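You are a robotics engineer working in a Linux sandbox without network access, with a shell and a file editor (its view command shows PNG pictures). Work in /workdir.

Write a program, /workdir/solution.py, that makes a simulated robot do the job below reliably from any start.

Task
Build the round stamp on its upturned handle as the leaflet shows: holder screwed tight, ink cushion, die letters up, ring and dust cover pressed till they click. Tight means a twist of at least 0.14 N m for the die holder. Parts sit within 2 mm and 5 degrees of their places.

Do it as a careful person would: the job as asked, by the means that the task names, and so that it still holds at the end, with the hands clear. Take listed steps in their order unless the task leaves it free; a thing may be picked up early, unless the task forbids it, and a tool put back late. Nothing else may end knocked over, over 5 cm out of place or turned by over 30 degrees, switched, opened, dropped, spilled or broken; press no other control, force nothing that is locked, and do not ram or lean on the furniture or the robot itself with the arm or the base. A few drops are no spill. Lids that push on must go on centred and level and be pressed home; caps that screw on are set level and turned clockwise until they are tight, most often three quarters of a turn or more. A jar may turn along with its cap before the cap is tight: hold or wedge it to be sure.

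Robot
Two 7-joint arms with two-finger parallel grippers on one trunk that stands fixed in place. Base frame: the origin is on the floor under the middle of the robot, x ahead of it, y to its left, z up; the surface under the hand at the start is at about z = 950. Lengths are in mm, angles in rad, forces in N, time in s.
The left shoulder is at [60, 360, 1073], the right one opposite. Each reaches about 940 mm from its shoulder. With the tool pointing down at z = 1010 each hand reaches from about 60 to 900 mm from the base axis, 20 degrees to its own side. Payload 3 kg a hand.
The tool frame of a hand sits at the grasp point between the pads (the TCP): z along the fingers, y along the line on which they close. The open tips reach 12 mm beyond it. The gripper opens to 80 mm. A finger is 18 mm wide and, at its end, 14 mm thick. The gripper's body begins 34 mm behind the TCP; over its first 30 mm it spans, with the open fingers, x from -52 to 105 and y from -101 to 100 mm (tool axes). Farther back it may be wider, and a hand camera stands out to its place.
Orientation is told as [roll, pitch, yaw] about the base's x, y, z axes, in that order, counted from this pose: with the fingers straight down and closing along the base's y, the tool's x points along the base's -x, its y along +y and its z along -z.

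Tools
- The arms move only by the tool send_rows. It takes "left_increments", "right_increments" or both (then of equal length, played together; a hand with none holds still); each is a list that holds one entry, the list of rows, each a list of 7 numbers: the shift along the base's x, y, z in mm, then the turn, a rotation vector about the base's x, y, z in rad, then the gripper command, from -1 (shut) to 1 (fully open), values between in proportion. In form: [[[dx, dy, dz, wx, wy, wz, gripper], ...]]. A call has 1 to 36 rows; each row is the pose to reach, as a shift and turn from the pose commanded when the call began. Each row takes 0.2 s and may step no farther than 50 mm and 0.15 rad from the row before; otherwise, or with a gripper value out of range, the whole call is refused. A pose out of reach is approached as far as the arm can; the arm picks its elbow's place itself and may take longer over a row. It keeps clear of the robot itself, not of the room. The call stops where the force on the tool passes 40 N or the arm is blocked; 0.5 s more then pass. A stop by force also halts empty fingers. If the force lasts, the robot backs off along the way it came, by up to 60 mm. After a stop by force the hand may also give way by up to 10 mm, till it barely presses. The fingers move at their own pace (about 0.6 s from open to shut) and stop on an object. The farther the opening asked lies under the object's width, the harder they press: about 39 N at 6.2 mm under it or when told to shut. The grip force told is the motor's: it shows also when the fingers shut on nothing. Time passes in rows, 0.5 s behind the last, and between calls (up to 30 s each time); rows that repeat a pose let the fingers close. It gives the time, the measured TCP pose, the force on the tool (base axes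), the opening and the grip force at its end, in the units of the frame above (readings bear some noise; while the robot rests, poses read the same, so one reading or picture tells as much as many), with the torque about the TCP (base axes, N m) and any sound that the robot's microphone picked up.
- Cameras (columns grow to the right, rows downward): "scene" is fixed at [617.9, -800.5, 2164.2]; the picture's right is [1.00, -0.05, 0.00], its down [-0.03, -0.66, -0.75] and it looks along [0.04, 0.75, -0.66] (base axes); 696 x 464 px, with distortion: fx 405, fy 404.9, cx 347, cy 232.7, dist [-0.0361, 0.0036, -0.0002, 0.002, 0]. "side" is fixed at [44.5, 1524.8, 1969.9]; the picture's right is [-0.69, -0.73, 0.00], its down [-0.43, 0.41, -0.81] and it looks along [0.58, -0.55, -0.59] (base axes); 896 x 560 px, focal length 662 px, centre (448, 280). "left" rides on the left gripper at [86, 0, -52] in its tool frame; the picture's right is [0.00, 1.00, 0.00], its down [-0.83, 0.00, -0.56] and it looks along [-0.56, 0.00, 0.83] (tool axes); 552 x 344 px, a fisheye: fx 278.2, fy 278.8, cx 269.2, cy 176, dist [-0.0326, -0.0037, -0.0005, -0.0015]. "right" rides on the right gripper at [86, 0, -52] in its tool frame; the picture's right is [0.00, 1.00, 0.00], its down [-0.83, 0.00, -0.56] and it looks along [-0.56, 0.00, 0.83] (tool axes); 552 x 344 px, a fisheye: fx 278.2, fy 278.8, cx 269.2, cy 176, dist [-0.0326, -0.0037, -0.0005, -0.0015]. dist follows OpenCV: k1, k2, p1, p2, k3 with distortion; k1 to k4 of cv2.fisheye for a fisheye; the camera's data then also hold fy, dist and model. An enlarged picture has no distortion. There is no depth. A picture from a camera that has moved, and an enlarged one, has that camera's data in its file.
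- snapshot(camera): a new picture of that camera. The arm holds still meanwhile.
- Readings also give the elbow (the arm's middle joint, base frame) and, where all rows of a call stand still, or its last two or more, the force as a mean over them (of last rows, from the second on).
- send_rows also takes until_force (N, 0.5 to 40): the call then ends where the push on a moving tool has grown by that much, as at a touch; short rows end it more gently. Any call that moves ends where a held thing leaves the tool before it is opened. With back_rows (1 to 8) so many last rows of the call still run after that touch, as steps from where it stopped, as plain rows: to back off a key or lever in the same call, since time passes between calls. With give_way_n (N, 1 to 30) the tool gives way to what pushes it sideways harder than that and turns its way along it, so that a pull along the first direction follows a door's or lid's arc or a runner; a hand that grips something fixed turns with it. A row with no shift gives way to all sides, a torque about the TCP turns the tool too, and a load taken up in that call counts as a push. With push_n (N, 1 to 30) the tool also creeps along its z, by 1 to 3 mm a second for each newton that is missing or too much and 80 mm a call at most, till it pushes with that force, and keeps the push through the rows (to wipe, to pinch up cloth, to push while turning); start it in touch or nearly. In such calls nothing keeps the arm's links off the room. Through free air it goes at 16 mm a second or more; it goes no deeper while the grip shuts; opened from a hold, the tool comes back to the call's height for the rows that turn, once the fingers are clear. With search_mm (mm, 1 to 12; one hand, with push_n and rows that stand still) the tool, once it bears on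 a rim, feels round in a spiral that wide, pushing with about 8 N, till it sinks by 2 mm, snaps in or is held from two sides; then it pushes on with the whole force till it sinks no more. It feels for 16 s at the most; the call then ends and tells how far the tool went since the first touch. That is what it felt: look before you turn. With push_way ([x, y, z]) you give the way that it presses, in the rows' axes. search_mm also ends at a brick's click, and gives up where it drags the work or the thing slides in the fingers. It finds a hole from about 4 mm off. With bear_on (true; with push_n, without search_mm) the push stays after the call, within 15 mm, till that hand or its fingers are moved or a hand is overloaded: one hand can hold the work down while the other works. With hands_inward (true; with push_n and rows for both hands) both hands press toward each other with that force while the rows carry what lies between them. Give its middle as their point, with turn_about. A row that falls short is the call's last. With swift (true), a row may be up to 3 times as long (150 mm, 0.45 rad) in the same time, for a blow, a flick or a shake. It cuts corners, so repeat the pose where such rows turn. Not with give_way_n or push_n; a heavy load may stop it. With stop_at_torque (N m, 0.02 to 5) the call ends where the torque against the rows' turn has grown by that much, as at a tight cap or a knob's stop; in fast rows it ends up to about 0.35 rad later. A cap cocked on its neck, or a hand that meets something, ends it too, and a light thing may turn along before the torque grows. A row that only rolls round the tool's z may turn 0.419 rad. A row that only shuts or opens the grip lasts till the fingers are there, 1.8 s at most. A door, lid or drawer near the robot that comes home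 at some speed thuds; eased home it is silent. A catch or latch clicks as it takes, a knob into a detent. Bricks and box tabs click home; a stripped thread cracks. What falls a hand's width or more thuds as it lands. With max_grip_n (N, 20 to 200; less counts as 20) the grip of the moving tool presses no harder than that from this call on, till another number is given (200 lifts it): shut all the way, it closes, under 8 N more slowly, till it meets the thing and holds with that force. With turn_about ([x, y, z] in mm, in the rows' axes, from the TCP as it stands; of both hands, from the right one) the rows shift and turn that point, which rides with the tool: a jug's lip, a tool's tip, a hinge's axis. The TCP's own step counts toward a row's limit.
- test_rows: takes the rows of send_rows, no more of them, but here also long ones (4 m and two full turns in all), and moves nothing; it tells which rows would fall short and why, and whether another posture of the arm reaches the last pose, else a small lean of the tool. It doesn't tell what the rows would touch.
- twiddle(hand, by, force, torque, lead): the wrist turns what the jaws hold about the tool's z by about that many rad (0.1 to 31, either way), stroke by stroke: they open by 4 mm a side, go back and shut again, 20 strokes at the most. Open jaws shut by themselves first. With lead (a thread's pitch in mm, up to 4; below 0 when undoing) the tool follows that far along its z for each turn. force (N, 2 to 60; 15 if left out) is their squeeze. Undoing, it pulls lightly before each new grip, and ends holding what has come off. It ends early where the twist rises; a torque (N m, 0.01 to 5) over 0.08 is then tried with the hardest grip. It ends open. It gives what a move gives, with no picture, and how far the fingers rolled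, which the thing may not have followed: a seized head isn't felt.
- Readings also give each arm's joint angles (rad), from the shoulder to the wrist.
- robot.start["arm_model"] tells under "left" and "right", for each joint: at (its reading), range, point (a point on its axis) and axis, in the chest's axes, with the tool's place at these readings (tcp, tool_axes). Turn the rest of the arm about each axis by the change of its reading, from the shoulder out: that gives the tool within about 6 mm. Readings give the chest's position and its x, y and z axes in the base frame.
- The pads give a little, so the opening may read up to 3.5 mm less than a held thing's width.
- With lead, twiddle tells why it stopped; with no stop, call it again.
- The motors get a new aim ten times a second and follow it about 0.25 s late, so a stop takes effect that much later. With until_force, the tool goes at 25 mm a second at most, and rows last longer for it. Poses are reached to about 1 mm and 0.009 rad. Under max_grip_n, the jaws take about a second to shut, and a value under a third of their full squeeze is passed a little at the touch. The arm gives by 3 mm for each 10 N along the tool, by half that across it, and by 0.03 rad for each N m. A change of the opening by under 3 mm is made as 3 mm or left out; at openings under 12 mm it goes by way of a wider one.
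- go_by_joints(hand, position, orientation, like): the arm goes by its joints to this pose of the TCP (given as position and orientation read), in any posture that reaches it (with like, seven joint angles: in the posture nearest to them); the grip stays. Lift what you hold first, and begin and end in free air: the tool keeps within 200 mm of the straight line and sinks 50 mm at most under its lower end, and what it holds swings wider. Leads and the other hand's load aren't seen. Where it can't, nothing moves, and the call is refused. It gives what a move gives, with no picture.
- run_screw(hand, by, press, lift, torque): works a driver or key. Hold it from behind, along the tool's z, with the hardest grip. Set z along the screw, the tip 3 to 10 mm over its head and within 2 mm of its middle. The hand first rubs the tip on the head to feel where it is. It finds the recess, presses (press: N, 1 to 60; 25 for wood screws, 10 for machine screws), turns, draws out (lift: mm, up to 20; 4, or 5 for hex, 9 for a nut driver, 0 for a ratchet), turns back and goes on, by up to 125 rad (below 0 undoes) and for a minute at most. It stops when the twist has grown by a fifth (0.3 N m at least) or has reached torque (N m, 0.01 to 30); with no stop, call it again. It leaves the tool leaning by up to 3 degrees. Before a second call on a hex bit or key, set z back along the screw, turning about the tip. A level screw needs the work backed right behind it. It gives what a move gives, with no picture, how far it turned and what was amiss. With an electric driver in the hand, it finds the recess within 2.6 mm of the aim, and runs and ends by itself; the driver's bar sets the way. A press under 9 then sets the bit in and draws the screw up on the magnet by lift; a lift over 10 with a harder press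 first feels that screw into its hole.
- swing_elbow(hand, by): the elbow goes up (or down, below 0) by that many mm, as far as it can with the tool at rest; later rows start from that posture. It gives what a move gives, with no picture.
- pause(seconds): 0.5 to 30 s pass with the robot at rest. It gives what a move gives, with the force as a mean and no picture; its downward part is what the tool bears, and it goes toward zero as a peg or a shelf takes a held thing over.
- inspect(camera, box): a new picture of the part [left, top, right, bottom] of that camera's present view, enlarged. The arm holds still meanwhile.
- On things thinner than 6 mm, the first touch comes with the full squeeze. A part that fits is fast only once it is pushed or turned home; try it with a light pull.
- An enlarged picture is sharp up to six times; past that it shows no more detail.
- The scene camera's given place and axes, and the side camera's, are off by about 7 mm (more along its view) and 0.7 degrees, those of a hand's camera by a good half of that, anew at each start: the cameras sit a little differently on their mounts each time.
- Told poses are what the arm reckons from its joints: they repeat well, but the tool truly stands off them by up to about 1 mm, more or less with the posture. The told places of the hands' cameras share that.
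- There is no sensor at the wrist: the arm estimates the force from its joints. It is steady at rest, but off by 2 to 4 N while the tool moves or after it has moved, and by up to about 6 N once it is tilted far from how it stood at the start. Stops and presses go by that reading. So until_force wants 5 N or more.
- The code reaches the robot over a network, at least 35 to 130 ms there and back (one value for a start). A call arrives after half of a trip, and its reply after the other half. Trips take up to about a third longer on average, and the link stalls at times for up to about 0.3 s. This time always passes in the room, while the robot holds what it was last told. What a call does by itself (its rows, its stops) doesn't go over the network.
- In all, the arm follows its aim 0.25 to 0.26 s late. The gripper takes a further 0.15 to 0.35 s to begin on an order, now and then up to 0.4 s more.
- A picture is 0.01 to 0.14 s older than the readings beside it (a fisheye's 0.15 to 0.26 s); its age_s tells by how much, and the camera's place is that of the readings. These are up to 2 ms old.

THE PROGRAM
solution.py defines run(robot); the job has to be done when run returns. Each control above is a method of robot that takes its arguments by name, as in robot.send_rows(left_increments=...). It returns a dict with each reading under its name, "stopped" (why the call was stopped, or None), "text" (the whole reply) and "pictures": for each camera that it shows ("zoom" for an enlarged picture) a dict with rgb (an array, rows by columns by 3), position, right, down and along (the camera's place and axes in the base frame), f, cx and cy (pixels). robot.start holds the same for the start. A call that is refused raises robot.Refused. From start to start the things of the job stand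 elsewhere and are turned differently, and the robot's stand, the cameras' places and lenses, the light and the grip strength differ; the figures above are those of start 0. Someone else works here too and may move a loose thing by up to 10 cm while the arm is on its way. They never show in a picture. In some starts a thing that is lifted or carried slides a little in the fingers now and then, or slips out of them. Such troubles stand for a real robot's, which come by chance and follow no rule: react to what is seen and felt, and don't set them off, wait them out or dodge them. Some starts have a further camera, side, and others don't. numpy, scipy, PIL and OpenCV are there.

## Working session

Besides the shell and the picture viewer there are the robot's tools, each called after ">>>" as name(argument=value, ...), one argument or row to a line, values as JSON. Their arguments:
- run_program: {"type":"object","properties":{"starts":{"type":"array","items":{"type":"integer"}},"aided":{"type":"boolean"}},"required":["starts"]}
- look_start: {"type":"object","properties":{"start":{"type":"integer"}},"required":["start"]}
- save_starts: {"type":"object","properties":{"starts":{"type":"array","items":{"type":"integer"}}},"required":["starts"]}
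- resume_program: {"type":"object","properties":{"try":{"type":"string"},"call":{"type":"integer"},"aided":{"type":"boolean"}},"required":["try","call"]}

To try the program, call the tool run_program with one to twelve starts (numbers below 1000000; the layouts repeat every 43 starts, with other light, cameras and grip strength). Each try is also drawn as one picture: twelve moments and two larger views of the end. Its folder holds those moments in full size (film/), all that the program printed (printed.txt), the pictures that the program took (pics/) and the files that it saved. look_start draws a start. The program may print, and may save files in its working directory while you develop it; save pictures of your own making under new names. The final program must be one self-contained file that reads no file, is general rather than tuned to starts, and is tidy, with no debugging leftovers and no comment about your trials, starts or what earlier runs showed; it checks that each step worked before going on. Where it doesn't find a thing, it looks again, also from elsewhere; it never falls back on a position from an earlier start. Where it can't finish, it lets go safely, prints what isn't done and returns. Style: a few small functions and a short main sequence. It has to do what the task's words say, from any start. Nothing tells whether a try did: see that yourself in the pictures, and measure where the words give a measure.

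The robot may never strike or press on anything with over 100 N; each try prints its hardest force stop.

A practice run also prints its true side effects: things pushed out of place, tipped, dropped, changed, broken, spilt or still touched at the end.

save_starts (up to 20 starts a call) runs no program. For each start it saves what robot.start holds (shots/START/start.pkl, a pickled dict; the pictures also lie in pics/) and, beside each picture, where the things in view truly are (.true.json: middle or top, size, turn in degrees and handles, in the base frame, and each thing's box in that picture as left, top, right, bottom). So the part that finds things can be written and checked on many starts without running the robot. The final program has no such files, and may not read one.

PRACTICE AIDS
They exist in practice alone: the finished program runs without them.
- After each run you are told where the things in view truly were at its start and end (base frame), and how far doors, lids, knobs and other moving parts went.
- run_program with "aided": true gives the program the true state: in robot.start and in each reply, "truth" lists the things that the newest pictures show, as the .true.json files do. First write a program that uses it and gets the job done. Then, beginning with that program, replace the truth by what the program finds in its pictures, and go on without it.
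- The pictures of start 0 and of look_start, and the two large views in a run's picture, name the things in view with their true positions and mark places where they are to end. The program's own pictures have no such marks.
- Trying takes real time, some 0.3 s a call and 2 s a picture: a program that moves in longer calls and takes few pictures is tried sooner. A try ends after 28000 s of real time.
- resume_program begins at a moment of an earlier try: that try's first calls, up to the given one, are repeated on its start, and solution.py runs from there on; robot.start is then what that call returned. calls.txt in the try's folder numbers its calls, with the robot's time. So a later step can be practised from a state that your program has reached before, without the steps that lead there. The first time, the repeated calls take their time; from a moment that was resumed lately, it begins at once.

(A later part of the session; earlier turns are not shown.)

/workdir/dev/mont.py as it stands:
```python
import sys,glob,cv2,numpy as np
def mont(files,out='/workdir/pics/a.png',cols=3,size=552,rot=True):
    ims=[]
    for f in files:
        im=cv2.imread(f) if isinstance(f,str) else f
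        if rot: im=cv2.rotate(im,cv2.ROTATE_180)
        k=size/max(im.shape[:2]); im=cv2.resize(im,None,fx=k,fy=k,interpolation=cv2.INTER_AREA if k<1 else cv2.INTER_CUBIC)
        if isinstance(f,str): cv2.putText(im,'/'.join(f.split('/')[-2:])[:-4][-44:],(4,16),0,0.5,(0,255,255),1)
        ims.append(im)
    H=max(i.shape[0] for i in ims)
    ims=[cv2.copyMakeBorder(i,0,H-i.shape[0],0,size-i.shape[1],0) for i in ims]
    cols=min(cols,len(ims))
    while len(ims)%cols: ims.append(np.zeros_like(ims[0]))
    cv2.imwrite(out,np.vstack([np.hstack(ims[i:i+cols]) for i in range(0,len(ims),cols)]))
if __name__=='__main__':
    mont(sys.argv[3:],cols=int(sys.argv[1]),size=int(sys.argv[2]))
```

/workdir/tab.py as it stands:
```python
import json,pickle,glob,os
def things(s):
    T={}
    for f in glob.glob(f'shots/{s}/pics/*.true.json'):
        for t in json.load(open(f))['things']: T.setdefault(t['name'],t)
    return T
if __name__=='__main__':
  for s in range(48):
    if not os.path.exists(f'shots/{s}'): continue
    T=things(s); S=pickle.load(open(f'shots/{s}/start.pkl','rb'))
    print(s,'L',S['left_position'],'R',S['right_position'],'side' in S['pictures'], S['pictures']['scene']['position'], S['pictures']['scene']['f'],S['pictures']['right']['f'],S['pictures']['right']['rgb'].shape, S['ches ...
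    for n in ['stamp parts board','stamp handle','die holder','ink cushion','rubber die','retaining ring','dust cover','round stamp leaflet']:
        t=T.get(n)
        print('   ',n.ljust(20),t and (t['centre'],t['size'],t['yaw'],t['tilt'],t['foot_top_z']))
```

```bash
cd /workdir && ls -la . src dev && cat src/a_head.py src/b_parts.py
```

```text
.:
total 64
drwxr-xr-x  8 agent agent  4096 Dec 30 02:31 .
drwxr-xr-x 22 root  root   4096 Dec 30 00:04 ..
drwxr-xr-x  3 agent agent  4096 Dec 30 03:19 dev
drwxr-xr-x  2 agent agent  4096 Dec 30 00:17 pics
drwxr-xr-x 36 agent agent  4096 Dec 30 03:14 runs
drwxr-xr-x 50 agent agent  4096 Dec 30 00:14 shots
-rw-r--r--  1 agent agent 19357 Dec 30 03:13 solution.py
drwxr-xr-x  2 agent agent  4096 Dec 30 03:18 src
drwxr-xr-x  3 agent agent  4096 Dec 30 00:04 start0
-rw-r--r--  1 agent agent   849 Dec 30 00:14 tab.py
-rw-r--r--  1 agent agent   925 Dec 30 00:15 tab2.py
-rw-r--r--  1 agent agent   935 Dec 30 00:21 tab3.py

dev:
total 92
drwxr-xr-x 3 agent agent 4096 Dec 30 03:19 .
drwxr-xr-x 8 agent agent 4096 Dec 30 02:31 ..
drwxr-xr-x 2 agent agent 4096 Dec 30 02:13 __pycache__
-rw-r--r-- 1 agent agent 4060 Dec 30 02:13 base.py
-rw-r--r-- 1 agent agent  266 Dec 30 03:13 build.py
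-rw-r--r-- 1 agent agent 2548 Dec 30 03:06 cal1.py
-rw-r--r-- 1 agent agent 1082 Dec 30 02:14 grid1.py
-rw-r--r-- 1 agent agent  425 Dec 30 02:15 grid2.py
-rw-r--r-- 1 agent agent 2515 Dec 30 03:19 lib.py
-rw-r--r-- 1 agent agent  877 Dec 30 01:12 mont.py
-rw-r--r-- 1 agent agent  683 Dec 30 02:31 pads1.py
-rw-r--r-- 1 agent agent  949 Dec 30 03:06 pads2.py
-rw-r--r-- 1 agent agent 1430 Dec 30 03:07 pads3.py
-rw-r--r-- 1 agent agent 2057 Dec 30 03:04 prof1.py
-rw-r--r-- 1 agent agent 3238 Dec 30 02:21 st1.py
-rw-r--r-- 1 agent agent  587 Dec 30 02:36 t1.py
-rw-r--r-- 1 agent agent  324 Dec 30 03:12 t2.py
-rw-r--r-- 1 agent agent 1460 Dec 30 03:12 t3.py
-rw-r--r-- 1 agent agent  837 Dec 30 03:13 t4.py
-rw-r--r-- 1 agent agent 1308 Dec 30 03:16 t5.py
-rw-r--r-- 1 agent agent  649 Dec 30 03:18 t6.py
-rw-r--r-- 1 agent agent  396 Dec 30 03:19 t7.py
-rw-r--r-- 1 agent agent  970 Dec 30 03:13 x_survey.py

src:
total 40
drwxr-xr-x 2 agent agent 4096 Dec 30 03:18 .
drwxr-xr-x 8 agent agent 4096 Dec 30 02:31 ..
-rw-r--r-- 1 agent agent 2252 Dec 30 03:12 a_head.py
-rw-r--r-- 1 agent agent 4567 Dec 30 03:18 b_parts.py
-rw-r--r-- 1 agent agent 7844 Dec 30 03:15 c_vision.py
-rw-r--r-- 1 agent agent 3536 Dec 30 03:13 d_hand.py
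-rw-r--r-- 1 agent agent 4115 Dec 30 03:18 e_room.py
"""Builds the round stamp on its upturned handle. Lengths are in mm, angles in rad, forces in N."""
from dataclasses import dataclass
from itertools import product

import cv2
import numpy as np
from scipy import ndimage
from scipy.spatial import cKDTree
from scipy.spatial.transform import Rotation

X, Y, UP = np.eye(3)
FINGERS_DOWN = np.diag([-1.0, 1.0, -1.0])
TIP = 12.8  # how far the finger tips reach beyond the TCP
COUNTER = 950.0


class Stuck(Exception):
    """A step that did not work."""


# ---------------------------------------------------------------- geometry

def length(v):
    return np.linalg.norm(v, axis=-1)


def unit(v):
    return v / np.maximum(length(v), 1e-9)[..., None]


def turn(vector):
    return Rotation.from_rotvec(vector).as_matrix()


def turn_vector(matrix):
    return Rotation.from_matrix(matrix).as_rotvec()


def angle(a, b):
    return np.arctan2(length(np.cross(a, b)), np.dot(a, b))


def swing(a, b):
    """The shortest turn that takes direction a to direction b, as a rotation vector."""
    axis = np.cross(a, b)
    return angle(a, b) * (unit(axis) if length(axis) > 1e-6 else X)


def cylindrical(r, z, around):
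    return np.stack(np.broadcast_arrays(r * np.cos(around), r * np.sin(around), z), -1)


def level_grid(span, step):
    steps = np.arange(-int(span / step), int(span / step) + 1) * step
    return np.array(list(product(steps, steps, [0.0])))


@dataclass
class Pose:
    """A point and three axes (the columns). A part's point is the middle of its foot, its z points to its top."""
    at: np.ndarray
    axes: np.ndarray

    @staticmethod
    def standing(at, up=UP):
        return Pose(np.array(at, float), turn(swing(UP, up)))

    @staticmethod
    def of_tool(at, yaw, lean=(0, 0, 0)):
        return Pose(np.array(at, float), turn(lean) @ turn(UP * yaw) @ FINGERS_DOWN)

    @property
    def z(self):
        return self.axes[:, 2]

    def __call__(self, points):
        return self.at + np.asarray(points) @ self.axes.T

    def __mul__(self, other):
        return Pose(self(other.at), self.axes @ other.axes)

    def __add__(self, shift):
        return Pose(self.at + shift, self.axes)

    def inverse(self):
        return Pose(-self.at @ self.axes, self.axes.T)


# ---------------------------------------------------------------- the parts

class Part:
    """A turned part.

    tone: its brightness, redness and blueness beside the counter's. tips: how high over its foot the finger tips
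    end in a grip. profile: (radius, height, sharp corner), from the middle of the foot round to the top.
    """

    def __init__(self, name, tone, tips, profile, clear=False):
        self.name, self.tone, self.tips, self.clear = name, np.array(tone), tips, clear
        self.corners, self.sharp = np.array(profile, float)[:, :2], np.array(profile)[:, 2] > 0
        self.radius, self.height = self.corners.max(0)
        sides = np.roll(self.corners, -1, 0) - self.corners
        self.normals = unit(sides[:, ::-1] * [1, -1])
        solid = np.zeros((700, 300), np.uint8)
        cv2.fillPoly(solid, [np.int32(self.corners * 10 + [0, 10])], 1)
        self.solid = cv2.erode(solid, np.ones((5, 5))) > 0
        self.rims = np.array([(k, a) for k, (r, _) in enumerate(self.corners)
                              for a in np.linspace(0, 2 * np.pi, int(r * 2.5), endpoint=False)])
        self.walls = np.array([(k, *(self.corners[k] + side * t)) for k, side in enumerate(sides)
                               for n in [int(length(side) / 2)] for t in (np.arange(n) + 0.5) / max(n, 1)])

    def facing(self, side, points, eye):
        radial = unit(points * [1, 1, 0])
        normal = radial * self.normals[side, :1] + UP * self.normals[side, 1:]
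        return (normal * (eye - points)).sum(1) > 0

    def in_sight(self, points, eye):
        march = points[:, None] + unit(eye - points)[:, None] * np.arange(0.8, 66, 1.3)[:, None]
        r, z = np.hypot(march[..., 0], march[..., 1]), march[..., 2]
        return ~self.solid[np.clip(z * 10 + 10, 0, 699).astype(int), np.minimum(r * 10, 299).astype(int)].any(1)

    def outline(self, eye):
        """Points, directions and weights of the edges seen from the eye, all in the part's own frame."""
        k, around = self.rims[:, 0].astype(int), self.rims[:, 1]
        rim = cylindrical(*self.corners[k].T, around)
        before, after = self.facing(k - 1, rim, eye), self.facing(k, rim, eye)
        weights = np.where(before != after, 1.0, 0.5 * (before & self.sharp[k]))
        k, r, z = np.tile(self.walls, (2, 1)).T
        out, up = self.normals[k.astype(int)].T
        grazing = (out * r - up * (eye[2] - z)) / (out * np.hypot(*eye[:2]) + 1e-9)
        flank = np.arctan2(eye[1], eye[0]) + np.arccos(np.clip(grazing, -1, 1)) * np.repeat([1, -1], len(self.walls))
        points = np.vstack([rim, cylindrical(r, z, flank)])
        directions = np.vstack([cylindrical(1, 0, around + np.pi / 2), cylindrical(-up, out, flank)])
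        weights = np.r_[weights, abs(grazing) < 0.97]
        keep = np.flatnonzero(weights)
        weights[keep] *= self.in_sight(points[keep], eye)
        if self.clear:
            weights[:len(rim)] = np.maximum(weights[:len(rim)], 0.25 * self.sharp[self.rims[:, 0].astype(int)])
        keep = weights > 0
        return points[keep], directions[keep], weights[keep]

    def foot_lift(self, up):
        """How high the foot's middle lies over the lowest point when the axis points along up."""
        return -(self.corners @ [-np.hypot(*up[:2]), up[2]]).min()


HANDLE = Part('handle', (-0.8, 0.36, -0.19), 28, [
    (0, 0, 0), (22, 0, 0), (22.7, 1, 0), (22.7, 14, 0), (18.9, 21, 0), (12.3, 28, 0), (11.1, 40, 0), (14.7, 50, 0),
    (15, 54, 1), (4, 54, 1), (4, 63, 0), (3, 64, 1), (0, 64, 0)])
HOLDER = Part('die holder', (-1.3, -0.07, 0.1), 13.5, [
    (4.2, 0, 1), (20, 0, 0), (27, 2, 1), (27, 12.2, 1), (22, 12.2, 1), (22, 23.8, 1), (21.3, 24.5, 1),
    (20.2, 24.5, 1), (19.5, 23.6, 1), (19.5, 13, 1), (0, 13, 0), (0, 11, 0), (4.2, 11, 0)])
CUSHION = Part('ink cushion', (-0.6, 0.21, 0.89), 2.5, [
    (0, 0, 0), (18.6, 0, 1), (19, 0.4, 0), (19, 6.6, 1), (18.6, 7, 0), (0, 7, 0)])
DIE = Part('rubber die', (-0.5, 0.64, -0.13), 2, [
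    (0, 0, 0), (18.6, 0, 1), (19, 0.4, 0), (19, 4.1, 1), (17, 4.1, 1), (17, 7.8, 0), (16.4, 8.6, 1), (15.1, 8.6, 1),
    (0, 8.5, 0)])
RING = Part('retaining ring', (-0.7, -0.41, 0.61), 5.8, [
    (22.8, 0, 1), (27, 0, 1), (27, 3.9, 1), (24.5, 3.9, 1), (24.5, 14, 1), (23.8, 14.8, 1), (17.5, 14.8, 1),
    (17.5, 13, 1), (22.2, 13, 0), (22.2, 0.6, 0)])
COVER = Part('dust cover', (0, -0.1, 0.09), 7.5, [
    (25.6, 0, 0), (27, 0, 1), (27, 16.8, 1), (26, 17.8, 1), (0, 17.8, 0), (0, 15.8, 0), (24.8, 15.8, 1),
    (24.8, 0.9, 1)], clear=True)
PARTS = (HANDLE, HOLDER, CUSHION, DIE, RING, COVER)
```

```bash
cd /workdir && cat src/c_vision.py src/d_hand.py src/e_room.py
```

```text
# ---------------------------------------------------------------- fitting outlines to pictures

CAMERA = Pose(np.array([86.0, 0, -52]), np.array([[0, 1, 0], [-0.8275, 0, -0.5615], [-0.5615, 0, 0.8275]]).T)
PAD_EDGES = [((8.6, 49.5, -4.5), (8.6, 49.5, 7)), ((-8, 48.1, -5.8), (7, 48.1, -5.8)),
             ((8.6, 41, 9.7), (8.6, 48.5, 9.7)), ((-9, 41, -5.45), (-9, 47, -5.45)),
             ((8.75, 54.4, -4.5), (8.75, 54.4, 6)), ((-8.8, 40.05, -5), (-8.8, 40.05, 0.5))]
FREE = np.array([1e-3, 1e-3, 1e-3, 1, 1, 1])  # how firmly a fit keeps to its first guess: three shifts, three turns
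LEVEL = np.array([1e-3, 1e-3, 1e-3, 1e7, 1e7, 1])
MOUNTED = np.array([1e-2, 1e-2, 1e-2, 2e4, 2e4, 2e4])


def sample(image, pixels):
    flat = pixels.reshape(len(pixels), -1, 2).astype(np.float32)
    values = cv2.remap(image, flat, None, cv2.INTER_LINEAR, borderMode=cv2.BORDER_REPLICATE)
    return values.reshape(*pixels.shape[:-1], -1)


class View:
    """An enlarged picture from a hand's camera, with the poses of that camera and of the tool."""

    def __init__(self, picture, tool, mount, opening):
        self.tool, self.camera, self.opening, self.eye = tool, tool * mount, opening, tool(mount.at)
        self.f, self.centre = picture['f'], np.array([picture['cx'], picture['cy']])
        self.lens = np.array([[self.f, 0, self.centre[0]], [0, self.f, self.centre[1]], [0, 0, 1]])
        self.log = np.log(picture['rgb'].astype(np.float32) + 20)
        self.size = np.array(self.log.shape[1::-1])
        self.fields = {}

    def project(self, points):
        seen = (points - self.eye) @ self.camera.axes
        return self.centre + self.f * seen[..., :2] / np.maximum(seen[..., 2:], 1e-3)

    def shows(self, points):
        """Which points lie in the picture and are not hidden by the hand."""
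        pixels = self.project(points)
        shown = ((pixels > 2) & (pixels < self.size - 3)).all(-1)
        eye, points = self.tool.inverse()(self.eye), self.tool.inverse()(points)
        for x in (-10, 0, 10) if self.opening else ():
            share = (x - eye[0]) / (points[..., 0] - eye[0] - 1e-9)
            _, y, z = np.moveaxis(eye + share[..., None] * (points - eye), -1, 0)
            beside = abs(y) - self.opening / 2
            hand = (z < -28) | ((z < TIP + 1) & (beside > -1.5) & (beside < 16 - np.minimum(z, 0)))
            shown &= ~(hand & (share > 0) & (share < 1.03))
        return shown

    def trace(self, outline, pose):
        """The outline's points in sight, their directions, their weights and their normals in the picture."""
        points, directions, weights = outline(pose.inverse()(self.eye))
        shown = self.shows(pose(points))
        points, directions = pose(points[shown]), directions[shown] @ pose.axes.T
        normals = unit(self.project(points + 0.1 * directions) - self.project(points))[:, ::-1] * [1, -1]
        return points, directions, weights[shown], normals

    def edge_field(self, blur):
        """The direction of the edge at each pixel, as cosine and sine of its double, faded where there is none."""
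        blur = max(round(blur, 1), 0.8)
        if blur not in self.fields:
            smooth = cv2.GaussianBlur(self.log, (0, 0), blur)
            doubled = ((cv2.Sobel(smooth, -1, 1, 0) + 1j * cv2.Sobel(smooth, -1, 0, 1)) ** 2).sum(2) * (blur / 8) ** 2
            doubled /= abs(doubled) + 0.02 ** 2
            self.fields[blur] = cv2.GaussianBlur(np.dstack([doubled.real, doubled.imag]), (0, 0), blur)
        return self.fields[blur]

    def edges_near(self, pixels, normals, reach, blur):
        """How far along each normal the best edge lies, in pixels, and how clear it is (0 to 1)."""
        steps = np.arange(-int(reach + 3 * blur), int(reach + 3 * blur) + 1)
        along = normals[:, ::-1] * [1, -1]
        grid = (pixels[:, None, None] + normals[:, None, None] * steps[:, None, None]
                + along[:, None, None] * (np.arange(-2, 3) * blur)[:, None])
        slope = blur * length(ndimage.gaussian_filter1d(sample(self.log, grid).mean(2), blur, 1, order=1))
        left, middle, right = slope[:, :-2], slope[:, 1:-1], slope[:, 2:]
        offset = steps[1:-1] + 0.5 * (right - left) / np.maximum(2 * middle - left - right, 1e-6)
        clear = (middle >= left) * (middle > right) * middle ** 2 / (middle ** 2 + 0.03 ** 2)
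        best = (clear * middle ** 0.3 * np.exp(-np.minimum(abs(offset) / reach, 9) ** 2)).argmax(1)[:, None]
        return np.take_along_axis(offset, best, 1)[:, 0], np.take_along_axis(clear, best, 1)[:, 0]


def edge_match(outline, pose, view, shifts, grain):
    """How well the picture's edges follow the outline (up to 1), for each shift of the pose."""
    points, _, weights, normals = view.trace(outline, pose)
    if len(points) < 20:
        return np.zeros(len(shifts))
    some = np.linspace(0, len(points) - 1, 110).astype(int)
    doubled = (normals[some] @ [1, 1j]) ** 2 * weights[some] / weights[some].sum()
    field = view.edge_field(0.4 * grain * view.f / ((points.mean(0) - view.eye) @ view.camera.z))
    seen = sample(field, view.project(points[some, None] + shifts))
    return doubled.real @ seen[..., 0] + doubled.imag @ seen[..., 1]


def refine(outline, pose, views, stiffness, reaches=(2.5, 2, 1.5, 1.2, 1, 0.8, 0.6, 0.5)):
    """Moves a pose till its outline lies on the pictures' edges. Gives the share of the outline found and the pose."""
    start = pose
    for reach in reaches:
        rows, errors, weights, found, total = [], [], [], 0, 0
        for view in views:
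            points, directions, weight, normals = view.trace(outline, pose)
            if len(points) < 20:
                continue
            across, pixels = unit(np.cross(points - view.eye, directions)), view.project(points)
            scale = ((view.project(points + across) - pixels) * normals).sum(1)
            per_mm = np.median(abs(scale))
            span = max(reach * per_mm, 1.2)
            offset, clear = view.edges_near(pixels, normals, span, max(0.9, 0.16 * per_mm))
            agree = clear * np.exp(-np.minimum(abs(offset) / span, 9) ** 2)
            rows.append(np.hstack([across, np.cross(points - pose.at, across)]))
            errors.append(np.where(agree > 1e-6, offset / scale, 0))
            weights.append(weight * agree * min(per_mm / 3, 1) ** 2)
            found, total = found + weight @ agree, total + weight.sum()
        if not rows:
            return 0.0, pose
        rows, errors, weights = np.vstack(rows), np.concatenate(errors), np.concatenate(weights)
        drift = np.r_[pose.at - start.at, turn_vector(pose.axes @ start.axes.T)]
        step = np.linalg.solve((rows.T * weights) @ rows + np.diag(stiffness),
                               (rows.T * weights) @ errors - stiffness * drift)
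        pose = Pose(pose.at + step[:3], turn(step[3:]) @ pose.axes)
    return found / total, pose


def pad_outline(_eye):
    """The straight edges of the two open fingers, in the frame of a camera that sits as it should."""
    ends = CAMERA.inverse()(np.vstack([PAD_EDGES, np.multiply(PAD_EDGES, [1, -1, 1])]))
    lines = [np.linspace(a, b, int(2 * length(b - a))) for a, b in ends]
    points = np.vstack(lines)
    return points, np.vstack([unit(np.gradient(line, axis=0)) for line in lines]), np.ones(len(points))


def camera_mount(picture):
    """How the camera truly sits on its hand, from an enlarged picture of the open fingers."""
    view = View(picture, Pose.standing([0, 0, 0]), CAMERA, 0)
    shifts = np.vstack([level_grid(12, 0.85) + UP * depth for depth in np.arange(-20, 20.1, 1.25)]) @ CAMERA.axes.T
    guess = CAMERA + shifts[edge_match(pad_outline, CAMERA, view, shifts, 1).argmax()]
    share, seen = refine(pad_outline, guess, [view], MOUNTED, (1, 0.8, 0.6, 0.5, 0.4, 0.4))
    return share, CAMERA * seen.inverse() * CAMERA


# ---------------------------------------------------------------- the hands

class Hand:
    """One arm with its gripper and its camera."""

    def __init__(self, robot, side):
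        self.robot, self.side, self.reading = robot, side, robot.start
        self.outward = Y if side == 'left' else -Y
        self.shoulder = np.add(robot.start['chest position'], robot.start['arm_model'][side]['point'][1])
        self.opening, self.mount = 80, CAMERA

    def read(self, name):
        return np.array(self.reading[f'{self.side}_{name}'], float)

    @property
    def pose(self):
        return Pose(self.read('position'), Rotation.from_euler('xyz', self.read('orientation')).as_matrix() @ FINGERS_DOWN)

    def middle_yaw(self, at):
        """The yaw at which the wrist stands in the middle of its range when the tool is at this place."""
        away = at - self.shoulder
        return np.arctan2(away[1], away[0]) - 0.82 * self.outward[1]

    def attitude(self, pose):
        """A tool pose's lean (a level rotation vector) and its yaw within the wrist's range."""
        lean = swing(-UP, pose.z)
        ahead = -turn(-lean) @ pose.axes[:, 0]
        middle = self.middle_yaw(pose.at)
        return lean, middle + (np.arctan2(ahead[1], ahead[0]) - middle + np.pi) % (2 * np.pi) - np.pi

    def between(self, start, goal, step=40):
        """Poses along a straight move, with the wrist turning the way that it can."""
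        a, b = (np.r_[pose.at, *self.attitude(pose)] for pose in (start, goal))
        count = int(max(length((b - a)[:3]) / step, length((b - a)[3:]) / 0.13)) + 1
        return [Pose.of_tool(c[:3], c[6], c[3:6]) for c in np.linspace(a, b, count + 1)[1:]]

    def send(self, poses, **options):
        """Plays the poses as rows. Tells why the call was stopped, if it was."""
        here = self.pose
        rows = [np.r_[pose.at - here.at, turn_vector(pose.axes @ here.axes.T), self.opening / 40 - 1].tolist()
                for pose in poses]
        self.reading = self.robot.send_rows(**{f'{self.side}_increments': [rows]}, **options)
        return self.reading['stopped']

    def move(self, goal, step=40):
        poses = self.between(self.pose, goal, step)
        for i in range(0, len(poses), 20):
            if self.send(poses[i:i + 20] + [goal] * 2 * (i + 20 >= len(poses))):
                raise Stuck(f'the {self.side} hand stopped: {self.reading["stopped"]}')
        if length(self.pose.at - goal.at) > 12:
            raise Stuck(f'the {self.side} hand did not get there')

    def set_opening(self, opening):
        self.opening = opening
        self.send([self.pose] * 5)

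    def picture(self, point, radius):
        """An enlarged picture of what lies within the radius of a point."""
        lens = self.robot.start['pictures'][self.side]
        seen = (self.pose * self.mount).inverse()(point)
        middle = [lens['cx'], lens['cy']] + lens['f'] * angle(seen, UP) * unit(seen[:2])
        half, size = max(lens['f'] * np.arctan(radius / length(seen)), 46), np.array(lens['rgb'].shape[1::-1])
        middle = np.clip(middle, 0, size)
        return self.enlarge(np.r_[np.maximum(middle - half, 0), np.minimum(middle + half, size)])

    def enlarge(self, box):
        return self.robot.inspect(camera=self.side, box=[int(edge) for edge in box])['pictures']['zoom']

    def view(self, picture):
        return View(picture, self.pose, self.mount, self.read('grip_width'))

    def look(self, point, radius):
        return self.view(self.picture(point, radius))


# ---------------------------------------------------------------- surveying the counter from above

CEILING = COUNTER + 300  # the hands pass over everything at this height
TONES = np.array([[1 / 3, 1, 0], [1 / 3, -1, -1], [1 / 3, 0, 1]])


def texture(view):
    """A picture's fine detail, with the hand blanked out, and the ray of each pixel."""
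    v, u = np.indices(view.log.shape[:2])
    rays = np.dstack([u, v, np.ones_like(u)]) @ np.linalg.inv(view.lens).T @ view.camera.axes.T
    free = cv2.erode(np.uint8(view.shows(view.eye + 400 * rays)), np.ones((13, 13)))
    return (cv2.GaussianBlur(view.log, (0, 0), 0.7) - cv2.GaussianBlur(view.log, (0, 0), 4)) * free[..., None], rays


def edge_points(view, others):
    """Where the edges in a picture lie in space: at the height at which the other pictures show them alike."""
    def power(image):
        return cv2.blur(cv2.transform(image * image, np.ones((1, 3))), (5, 5))

    detail, rays = texture(view)
    details = [texture(other)[0] for other in others]
    own, powers = power(detail), [power(other) for other in details]
    drops = 1 / np.linspace(1 / (view.eye[2] - COUNTER + 35), 1 / (view.eye[2] - CEILING), 110)
    costs = np.zeros((len(drops), *own.shape), np.float32)
    for (k, drop), (other, its_detail, its_power) in product(enumerate(drops), zip(others, details, powers)):
        through = np.eye(3) - np.outer(view.eye - other.eye, UP) / drop
        warp = other.lens @ other.camera.axes.T @ through @ view.camera.axes @ np.linalg.inv(view.lens)
        seen, seen_power = (cv2.warpPerspective(image, warp, own.shape[::-1], flags=cv2.INTER_LINEAR | cv2.WARP_INVERSE_MAP)
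                            for image in (its_detail, its_power))
        costs[k] += (power(seen - detail) + 0.003) / (seen_power + own + 0.003) / len(others)
    best = costs.argmin(0)
    rival = np.where(abs(np.arange(len(drops))[:, None, None] - best) > 5, costs, 9).min(0)
    before, cost, after = (np.take_along_axis(costs, np.clip(best + i, 0, len(drops) - 1)[None], 0)[0] for i in (-1, 0, 1))
    level = best + 0.5 * (before - after) / np.maximum(before + after - 2 * cost, 1e-6)
    slope = length(np.dstack([cv2.Sobel(detail, -1, 1, 0), cv2.Sobel(detail, -1, 0, 1)]))
    on_edge = slope > 0.7 * cv2.dilate(slope, np.ones((5, 5)))
    sure = on_edge & (cost < 0.3) & (rival > 1.5 * cost + 0.08) & (best > 0) & (best < len(drops) - 1)
    return view.eye - rays[sure] * (np.interp(level[sure], np.arange(len(drops)), drops) / rays[sure, 2])[:, None]


def map_edges(stations):
    """The edge points on which the pictures from two opposite corners of a station agree."""
    found = [edge_points(views[k], views[:k] + views[k + 1:]) for views in stations for k in (0, 2)]
    return np.vstack([points[cKDTree(np.vstack(found[:i] + found[i + 1:])).query(points, 3)[0][:, 2] < 5]
                      for i, points in enumerate(found)])


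def colour_match(part, view):
    tone = (cv2.GaussianBlur(view.log, (0, 0), 0.7) - np.median(view.log[:len(view.log) * 2 // 3], (0, 1))) @ TONES
    spread = np.r_[0.35, np.full(2, 0.06 + 0.14 * length(part.tone[1:]))]
    return np.float32(np.exp(-0.5 * length((tone - part.tone) / spread) ** 2))


def sightings(part, views, feet):
    """Scores and poses of the likeliest places of a part whose foot may stand at the given heights."""
    grid = level_grid(300, 3) + views[0].eye * [1, 1, 0] + UP * (np.mean(feet) + part.height / 2)
    likeness = np.min([sample(colour_match(part, view), view.project(grid).reshape(201, 201, 2))[..., 0]
                       * view.shows(grid).reshape(201, 201) for view in views], 0)
    likeness = ndimage.gaussian_filter(likeness, part.radius / 5)
    peaks = (likeness * (likeness == ndimage.maximum_filter(likeness, 9))).ravel()
    shifts = level_grid(15, 1.5)
    for peak, foot in product(np.argsort(-peaks)[:5], feet):
        guess = Pose.standing([*grid[peak, :2], foot])
        match = np.mean([edge_match(part.outline, guess, view, shifts, 3) for view in views], 0)
        yield match.max() * min(4 * peaks[peak], 1), guess + shifts[match.argmax()]
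```

```bash
cd /workdir && cat dev/lib.py dev/build.py dev/x_survey.py; ls runs | tail -50
```

```text
import sys,glob,pickle,os,time
sys.path.insert(0,'/workdir/dev'); sys.path.insert(0,'/workdir')
from mont import mont
from tab import things
exec(compile(''.join(open(f).read() for f in sorted(glob.glob('/workdir/src/*.py'))),'/tmp/all.py','exec'))
open('/tmp/all.py','w').write(''.join(open(f).read() for f in sorted(glob.glob('/workdir/src/*.py'))))
np.set_printoptions(precision=2,suppress=True,linewidth=200)
def load(f,mount=None):
    z=pickle.load(open(f,'rb')); p,R=z['pose']
    v=View(z,Pose(p,R),mount or CAMERA,z['last'][z['hand']+'_grip_width']); v.z=z; v.file=f
    return v
def draw(v,outline,pose,rad=38,size=552,masked=True,gamma=0.7,label='',centre=None):
    P,D,W=outline(pose.inverse()(v.eye)); P=pose(P); c=P.mean(0) if centre is None else centre
    u=v.project(c); k=v.f*rad/((c-v.eye)@v.camera.z)/(size/2)
    M=np.array([[k,0,u[0]-k*size/2],[0,k,u[1]-k*size/2]])
    im=cv2.warpAffine(v.z['rgb'][...,::-1],M,(size,size),flags=cv2.INTER_CUBIC|cv2.WARP_INVERSE_MAP)
    im=((im/255.)**gamma*255).astype(np.uint8)
    sh=v.shows(P) if masked else W>0
    for q,w,s in zip((v.project(P)-M[:,2])/k,W,sh):
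        cv2.circle(im,(int(q[0]*16),int(q[1]*16)),18,(0,0,255) if not s else (0,255,0) if w==1 else (0,255,255),-1,cv2.LINE_AA,4)
    im=cv2.rotate(im,cv2.ROTATE_180); cv2.putText(im,label,(3,14),0,0.45,(255,255,255),1); return im
def survey(run):
    D=pickle.load(open(run+'/survey.pkl','rb')); M={}
    for d in D:
        if d['kind']=='pads': s,M[d['side']]=camera_mount(d['pic']); assert s>0.75,(run,s)
    out={'wide':[],'mid':[],'pads':[]}
    for d in D:
        v=View(d['pic'],Pose(d['at'],d['axes']),M[d['side']],d['opening']); v.z=d['pic']; out[d['kind']].append(v)
    return out
NM={'rubber die':DIE,'ink cushion':CUSHION,'die holder':HOLDER,'retaining ring':RING,'dust cover':COVER,'stamp handle':HANDLE}
def topmap(pts,T=None,k=1):
    Hm=np.zeros((950,1100)); i=((1100-pts[:,0])).astype(int); j=((650-pts[:,1])).astype(int); m=(i>=0)&(i<950)&(j>=0)&(j<1100)
    np.maximum.at(Hm,(i[m],j[m]),pts[m,2]); Hm=cv2.dilate(Hm,np.ones((3,3)))
    im=cv2.applyColorMap((np.sqrt(np.clip((Hm-945)/290,0,1))*255).astype(np.uint8),cv2.COLORMAP_JET); im[Hm==0]=0; im[(Hm>0)&(Hm<940)]=(255,0,255)
    for n,t in (T or {}).items():
        if 'size' not in t: continue
        c=t['centre']; r=((650-c[1],1100-c[0]),(t['size'][0],t['size'][1]) if n in NM else (t['size'][0],t['size'][1]),-t['yaw']-90); cv2.polylines(im,[cv2.boxPoints(r).astype(int)],True,(255,255,255),1)
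    return im
import sys,glob
s=''.join(open(f).read() for f in sorted(glob.glob('/workdir/src/*.py'))).rstrip('\n')+'\n'
for f in sys.argv[1:]: s+='\n\n'+open(f).read()
open('/workdir/solution.py','w').write(s); compile(s,'solution.py','exec'); print(len(s.split('\n')),'lines')
import pickle
def run(robot):
    hands=[Hand(robot,s) for s in('right','left')]; out=[]
    def keep(h,kind,pic): out.append(dict(kind=kind,side=h.side,pic={k:pic[k] for k in('rgb','f','cx','cy')},at=h.pose.at,axes=h.pose.axes,opening=float(h.read('grip_width'))))
    for h in hands: h.move(h.pose+UP*(1285-h.pose.at[2]))
    for h in hands: h.move(Pose.of_tool(X*300+h.outward*400+UP*1285,-h.outward[1]*np.pi/2))
    for h in hands:
        home=h.pose
        for x,y in ((380,100),(600,120)) if h.side=='right' else ((400,170),(600,210)):
            for k,(dx,dy) in enumerate([(0,0),(0,60),(60,60),(60,0)]):
                h.move(Pose.of_tool(X*(x+dx)+h.outward*(y+dy)+UP*1270,np.pi,-0.55*Y))
                keep(h,'wide',h.enlarge([40,0,500,344]))
                if k==0: keep(h,'mid',h.enlarge([109,0,429,320]))
                if k==0 and x<500: keep(h,'pads',h.picture(h.pose([0,0,3]),72))
        h.move(home)
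    pickle.dump(out,open('survey.pkl','wb'))
002_start1
005_start2
006_start2
007_start2
008_start2
009_start45
010_start37
011_start37
012_start37
013_start37
014_start37
015_start37
016_start37
017_start0
018_start0
019_start0
019_start27
020_start1
020_start11
020_start14
020_start3
020_start5
020_start8
021_start8
022_start37
023_start37
024_start16
024_start2
024_start21
024_start27
024_start30
024_start34
024_start40
024_start9
```

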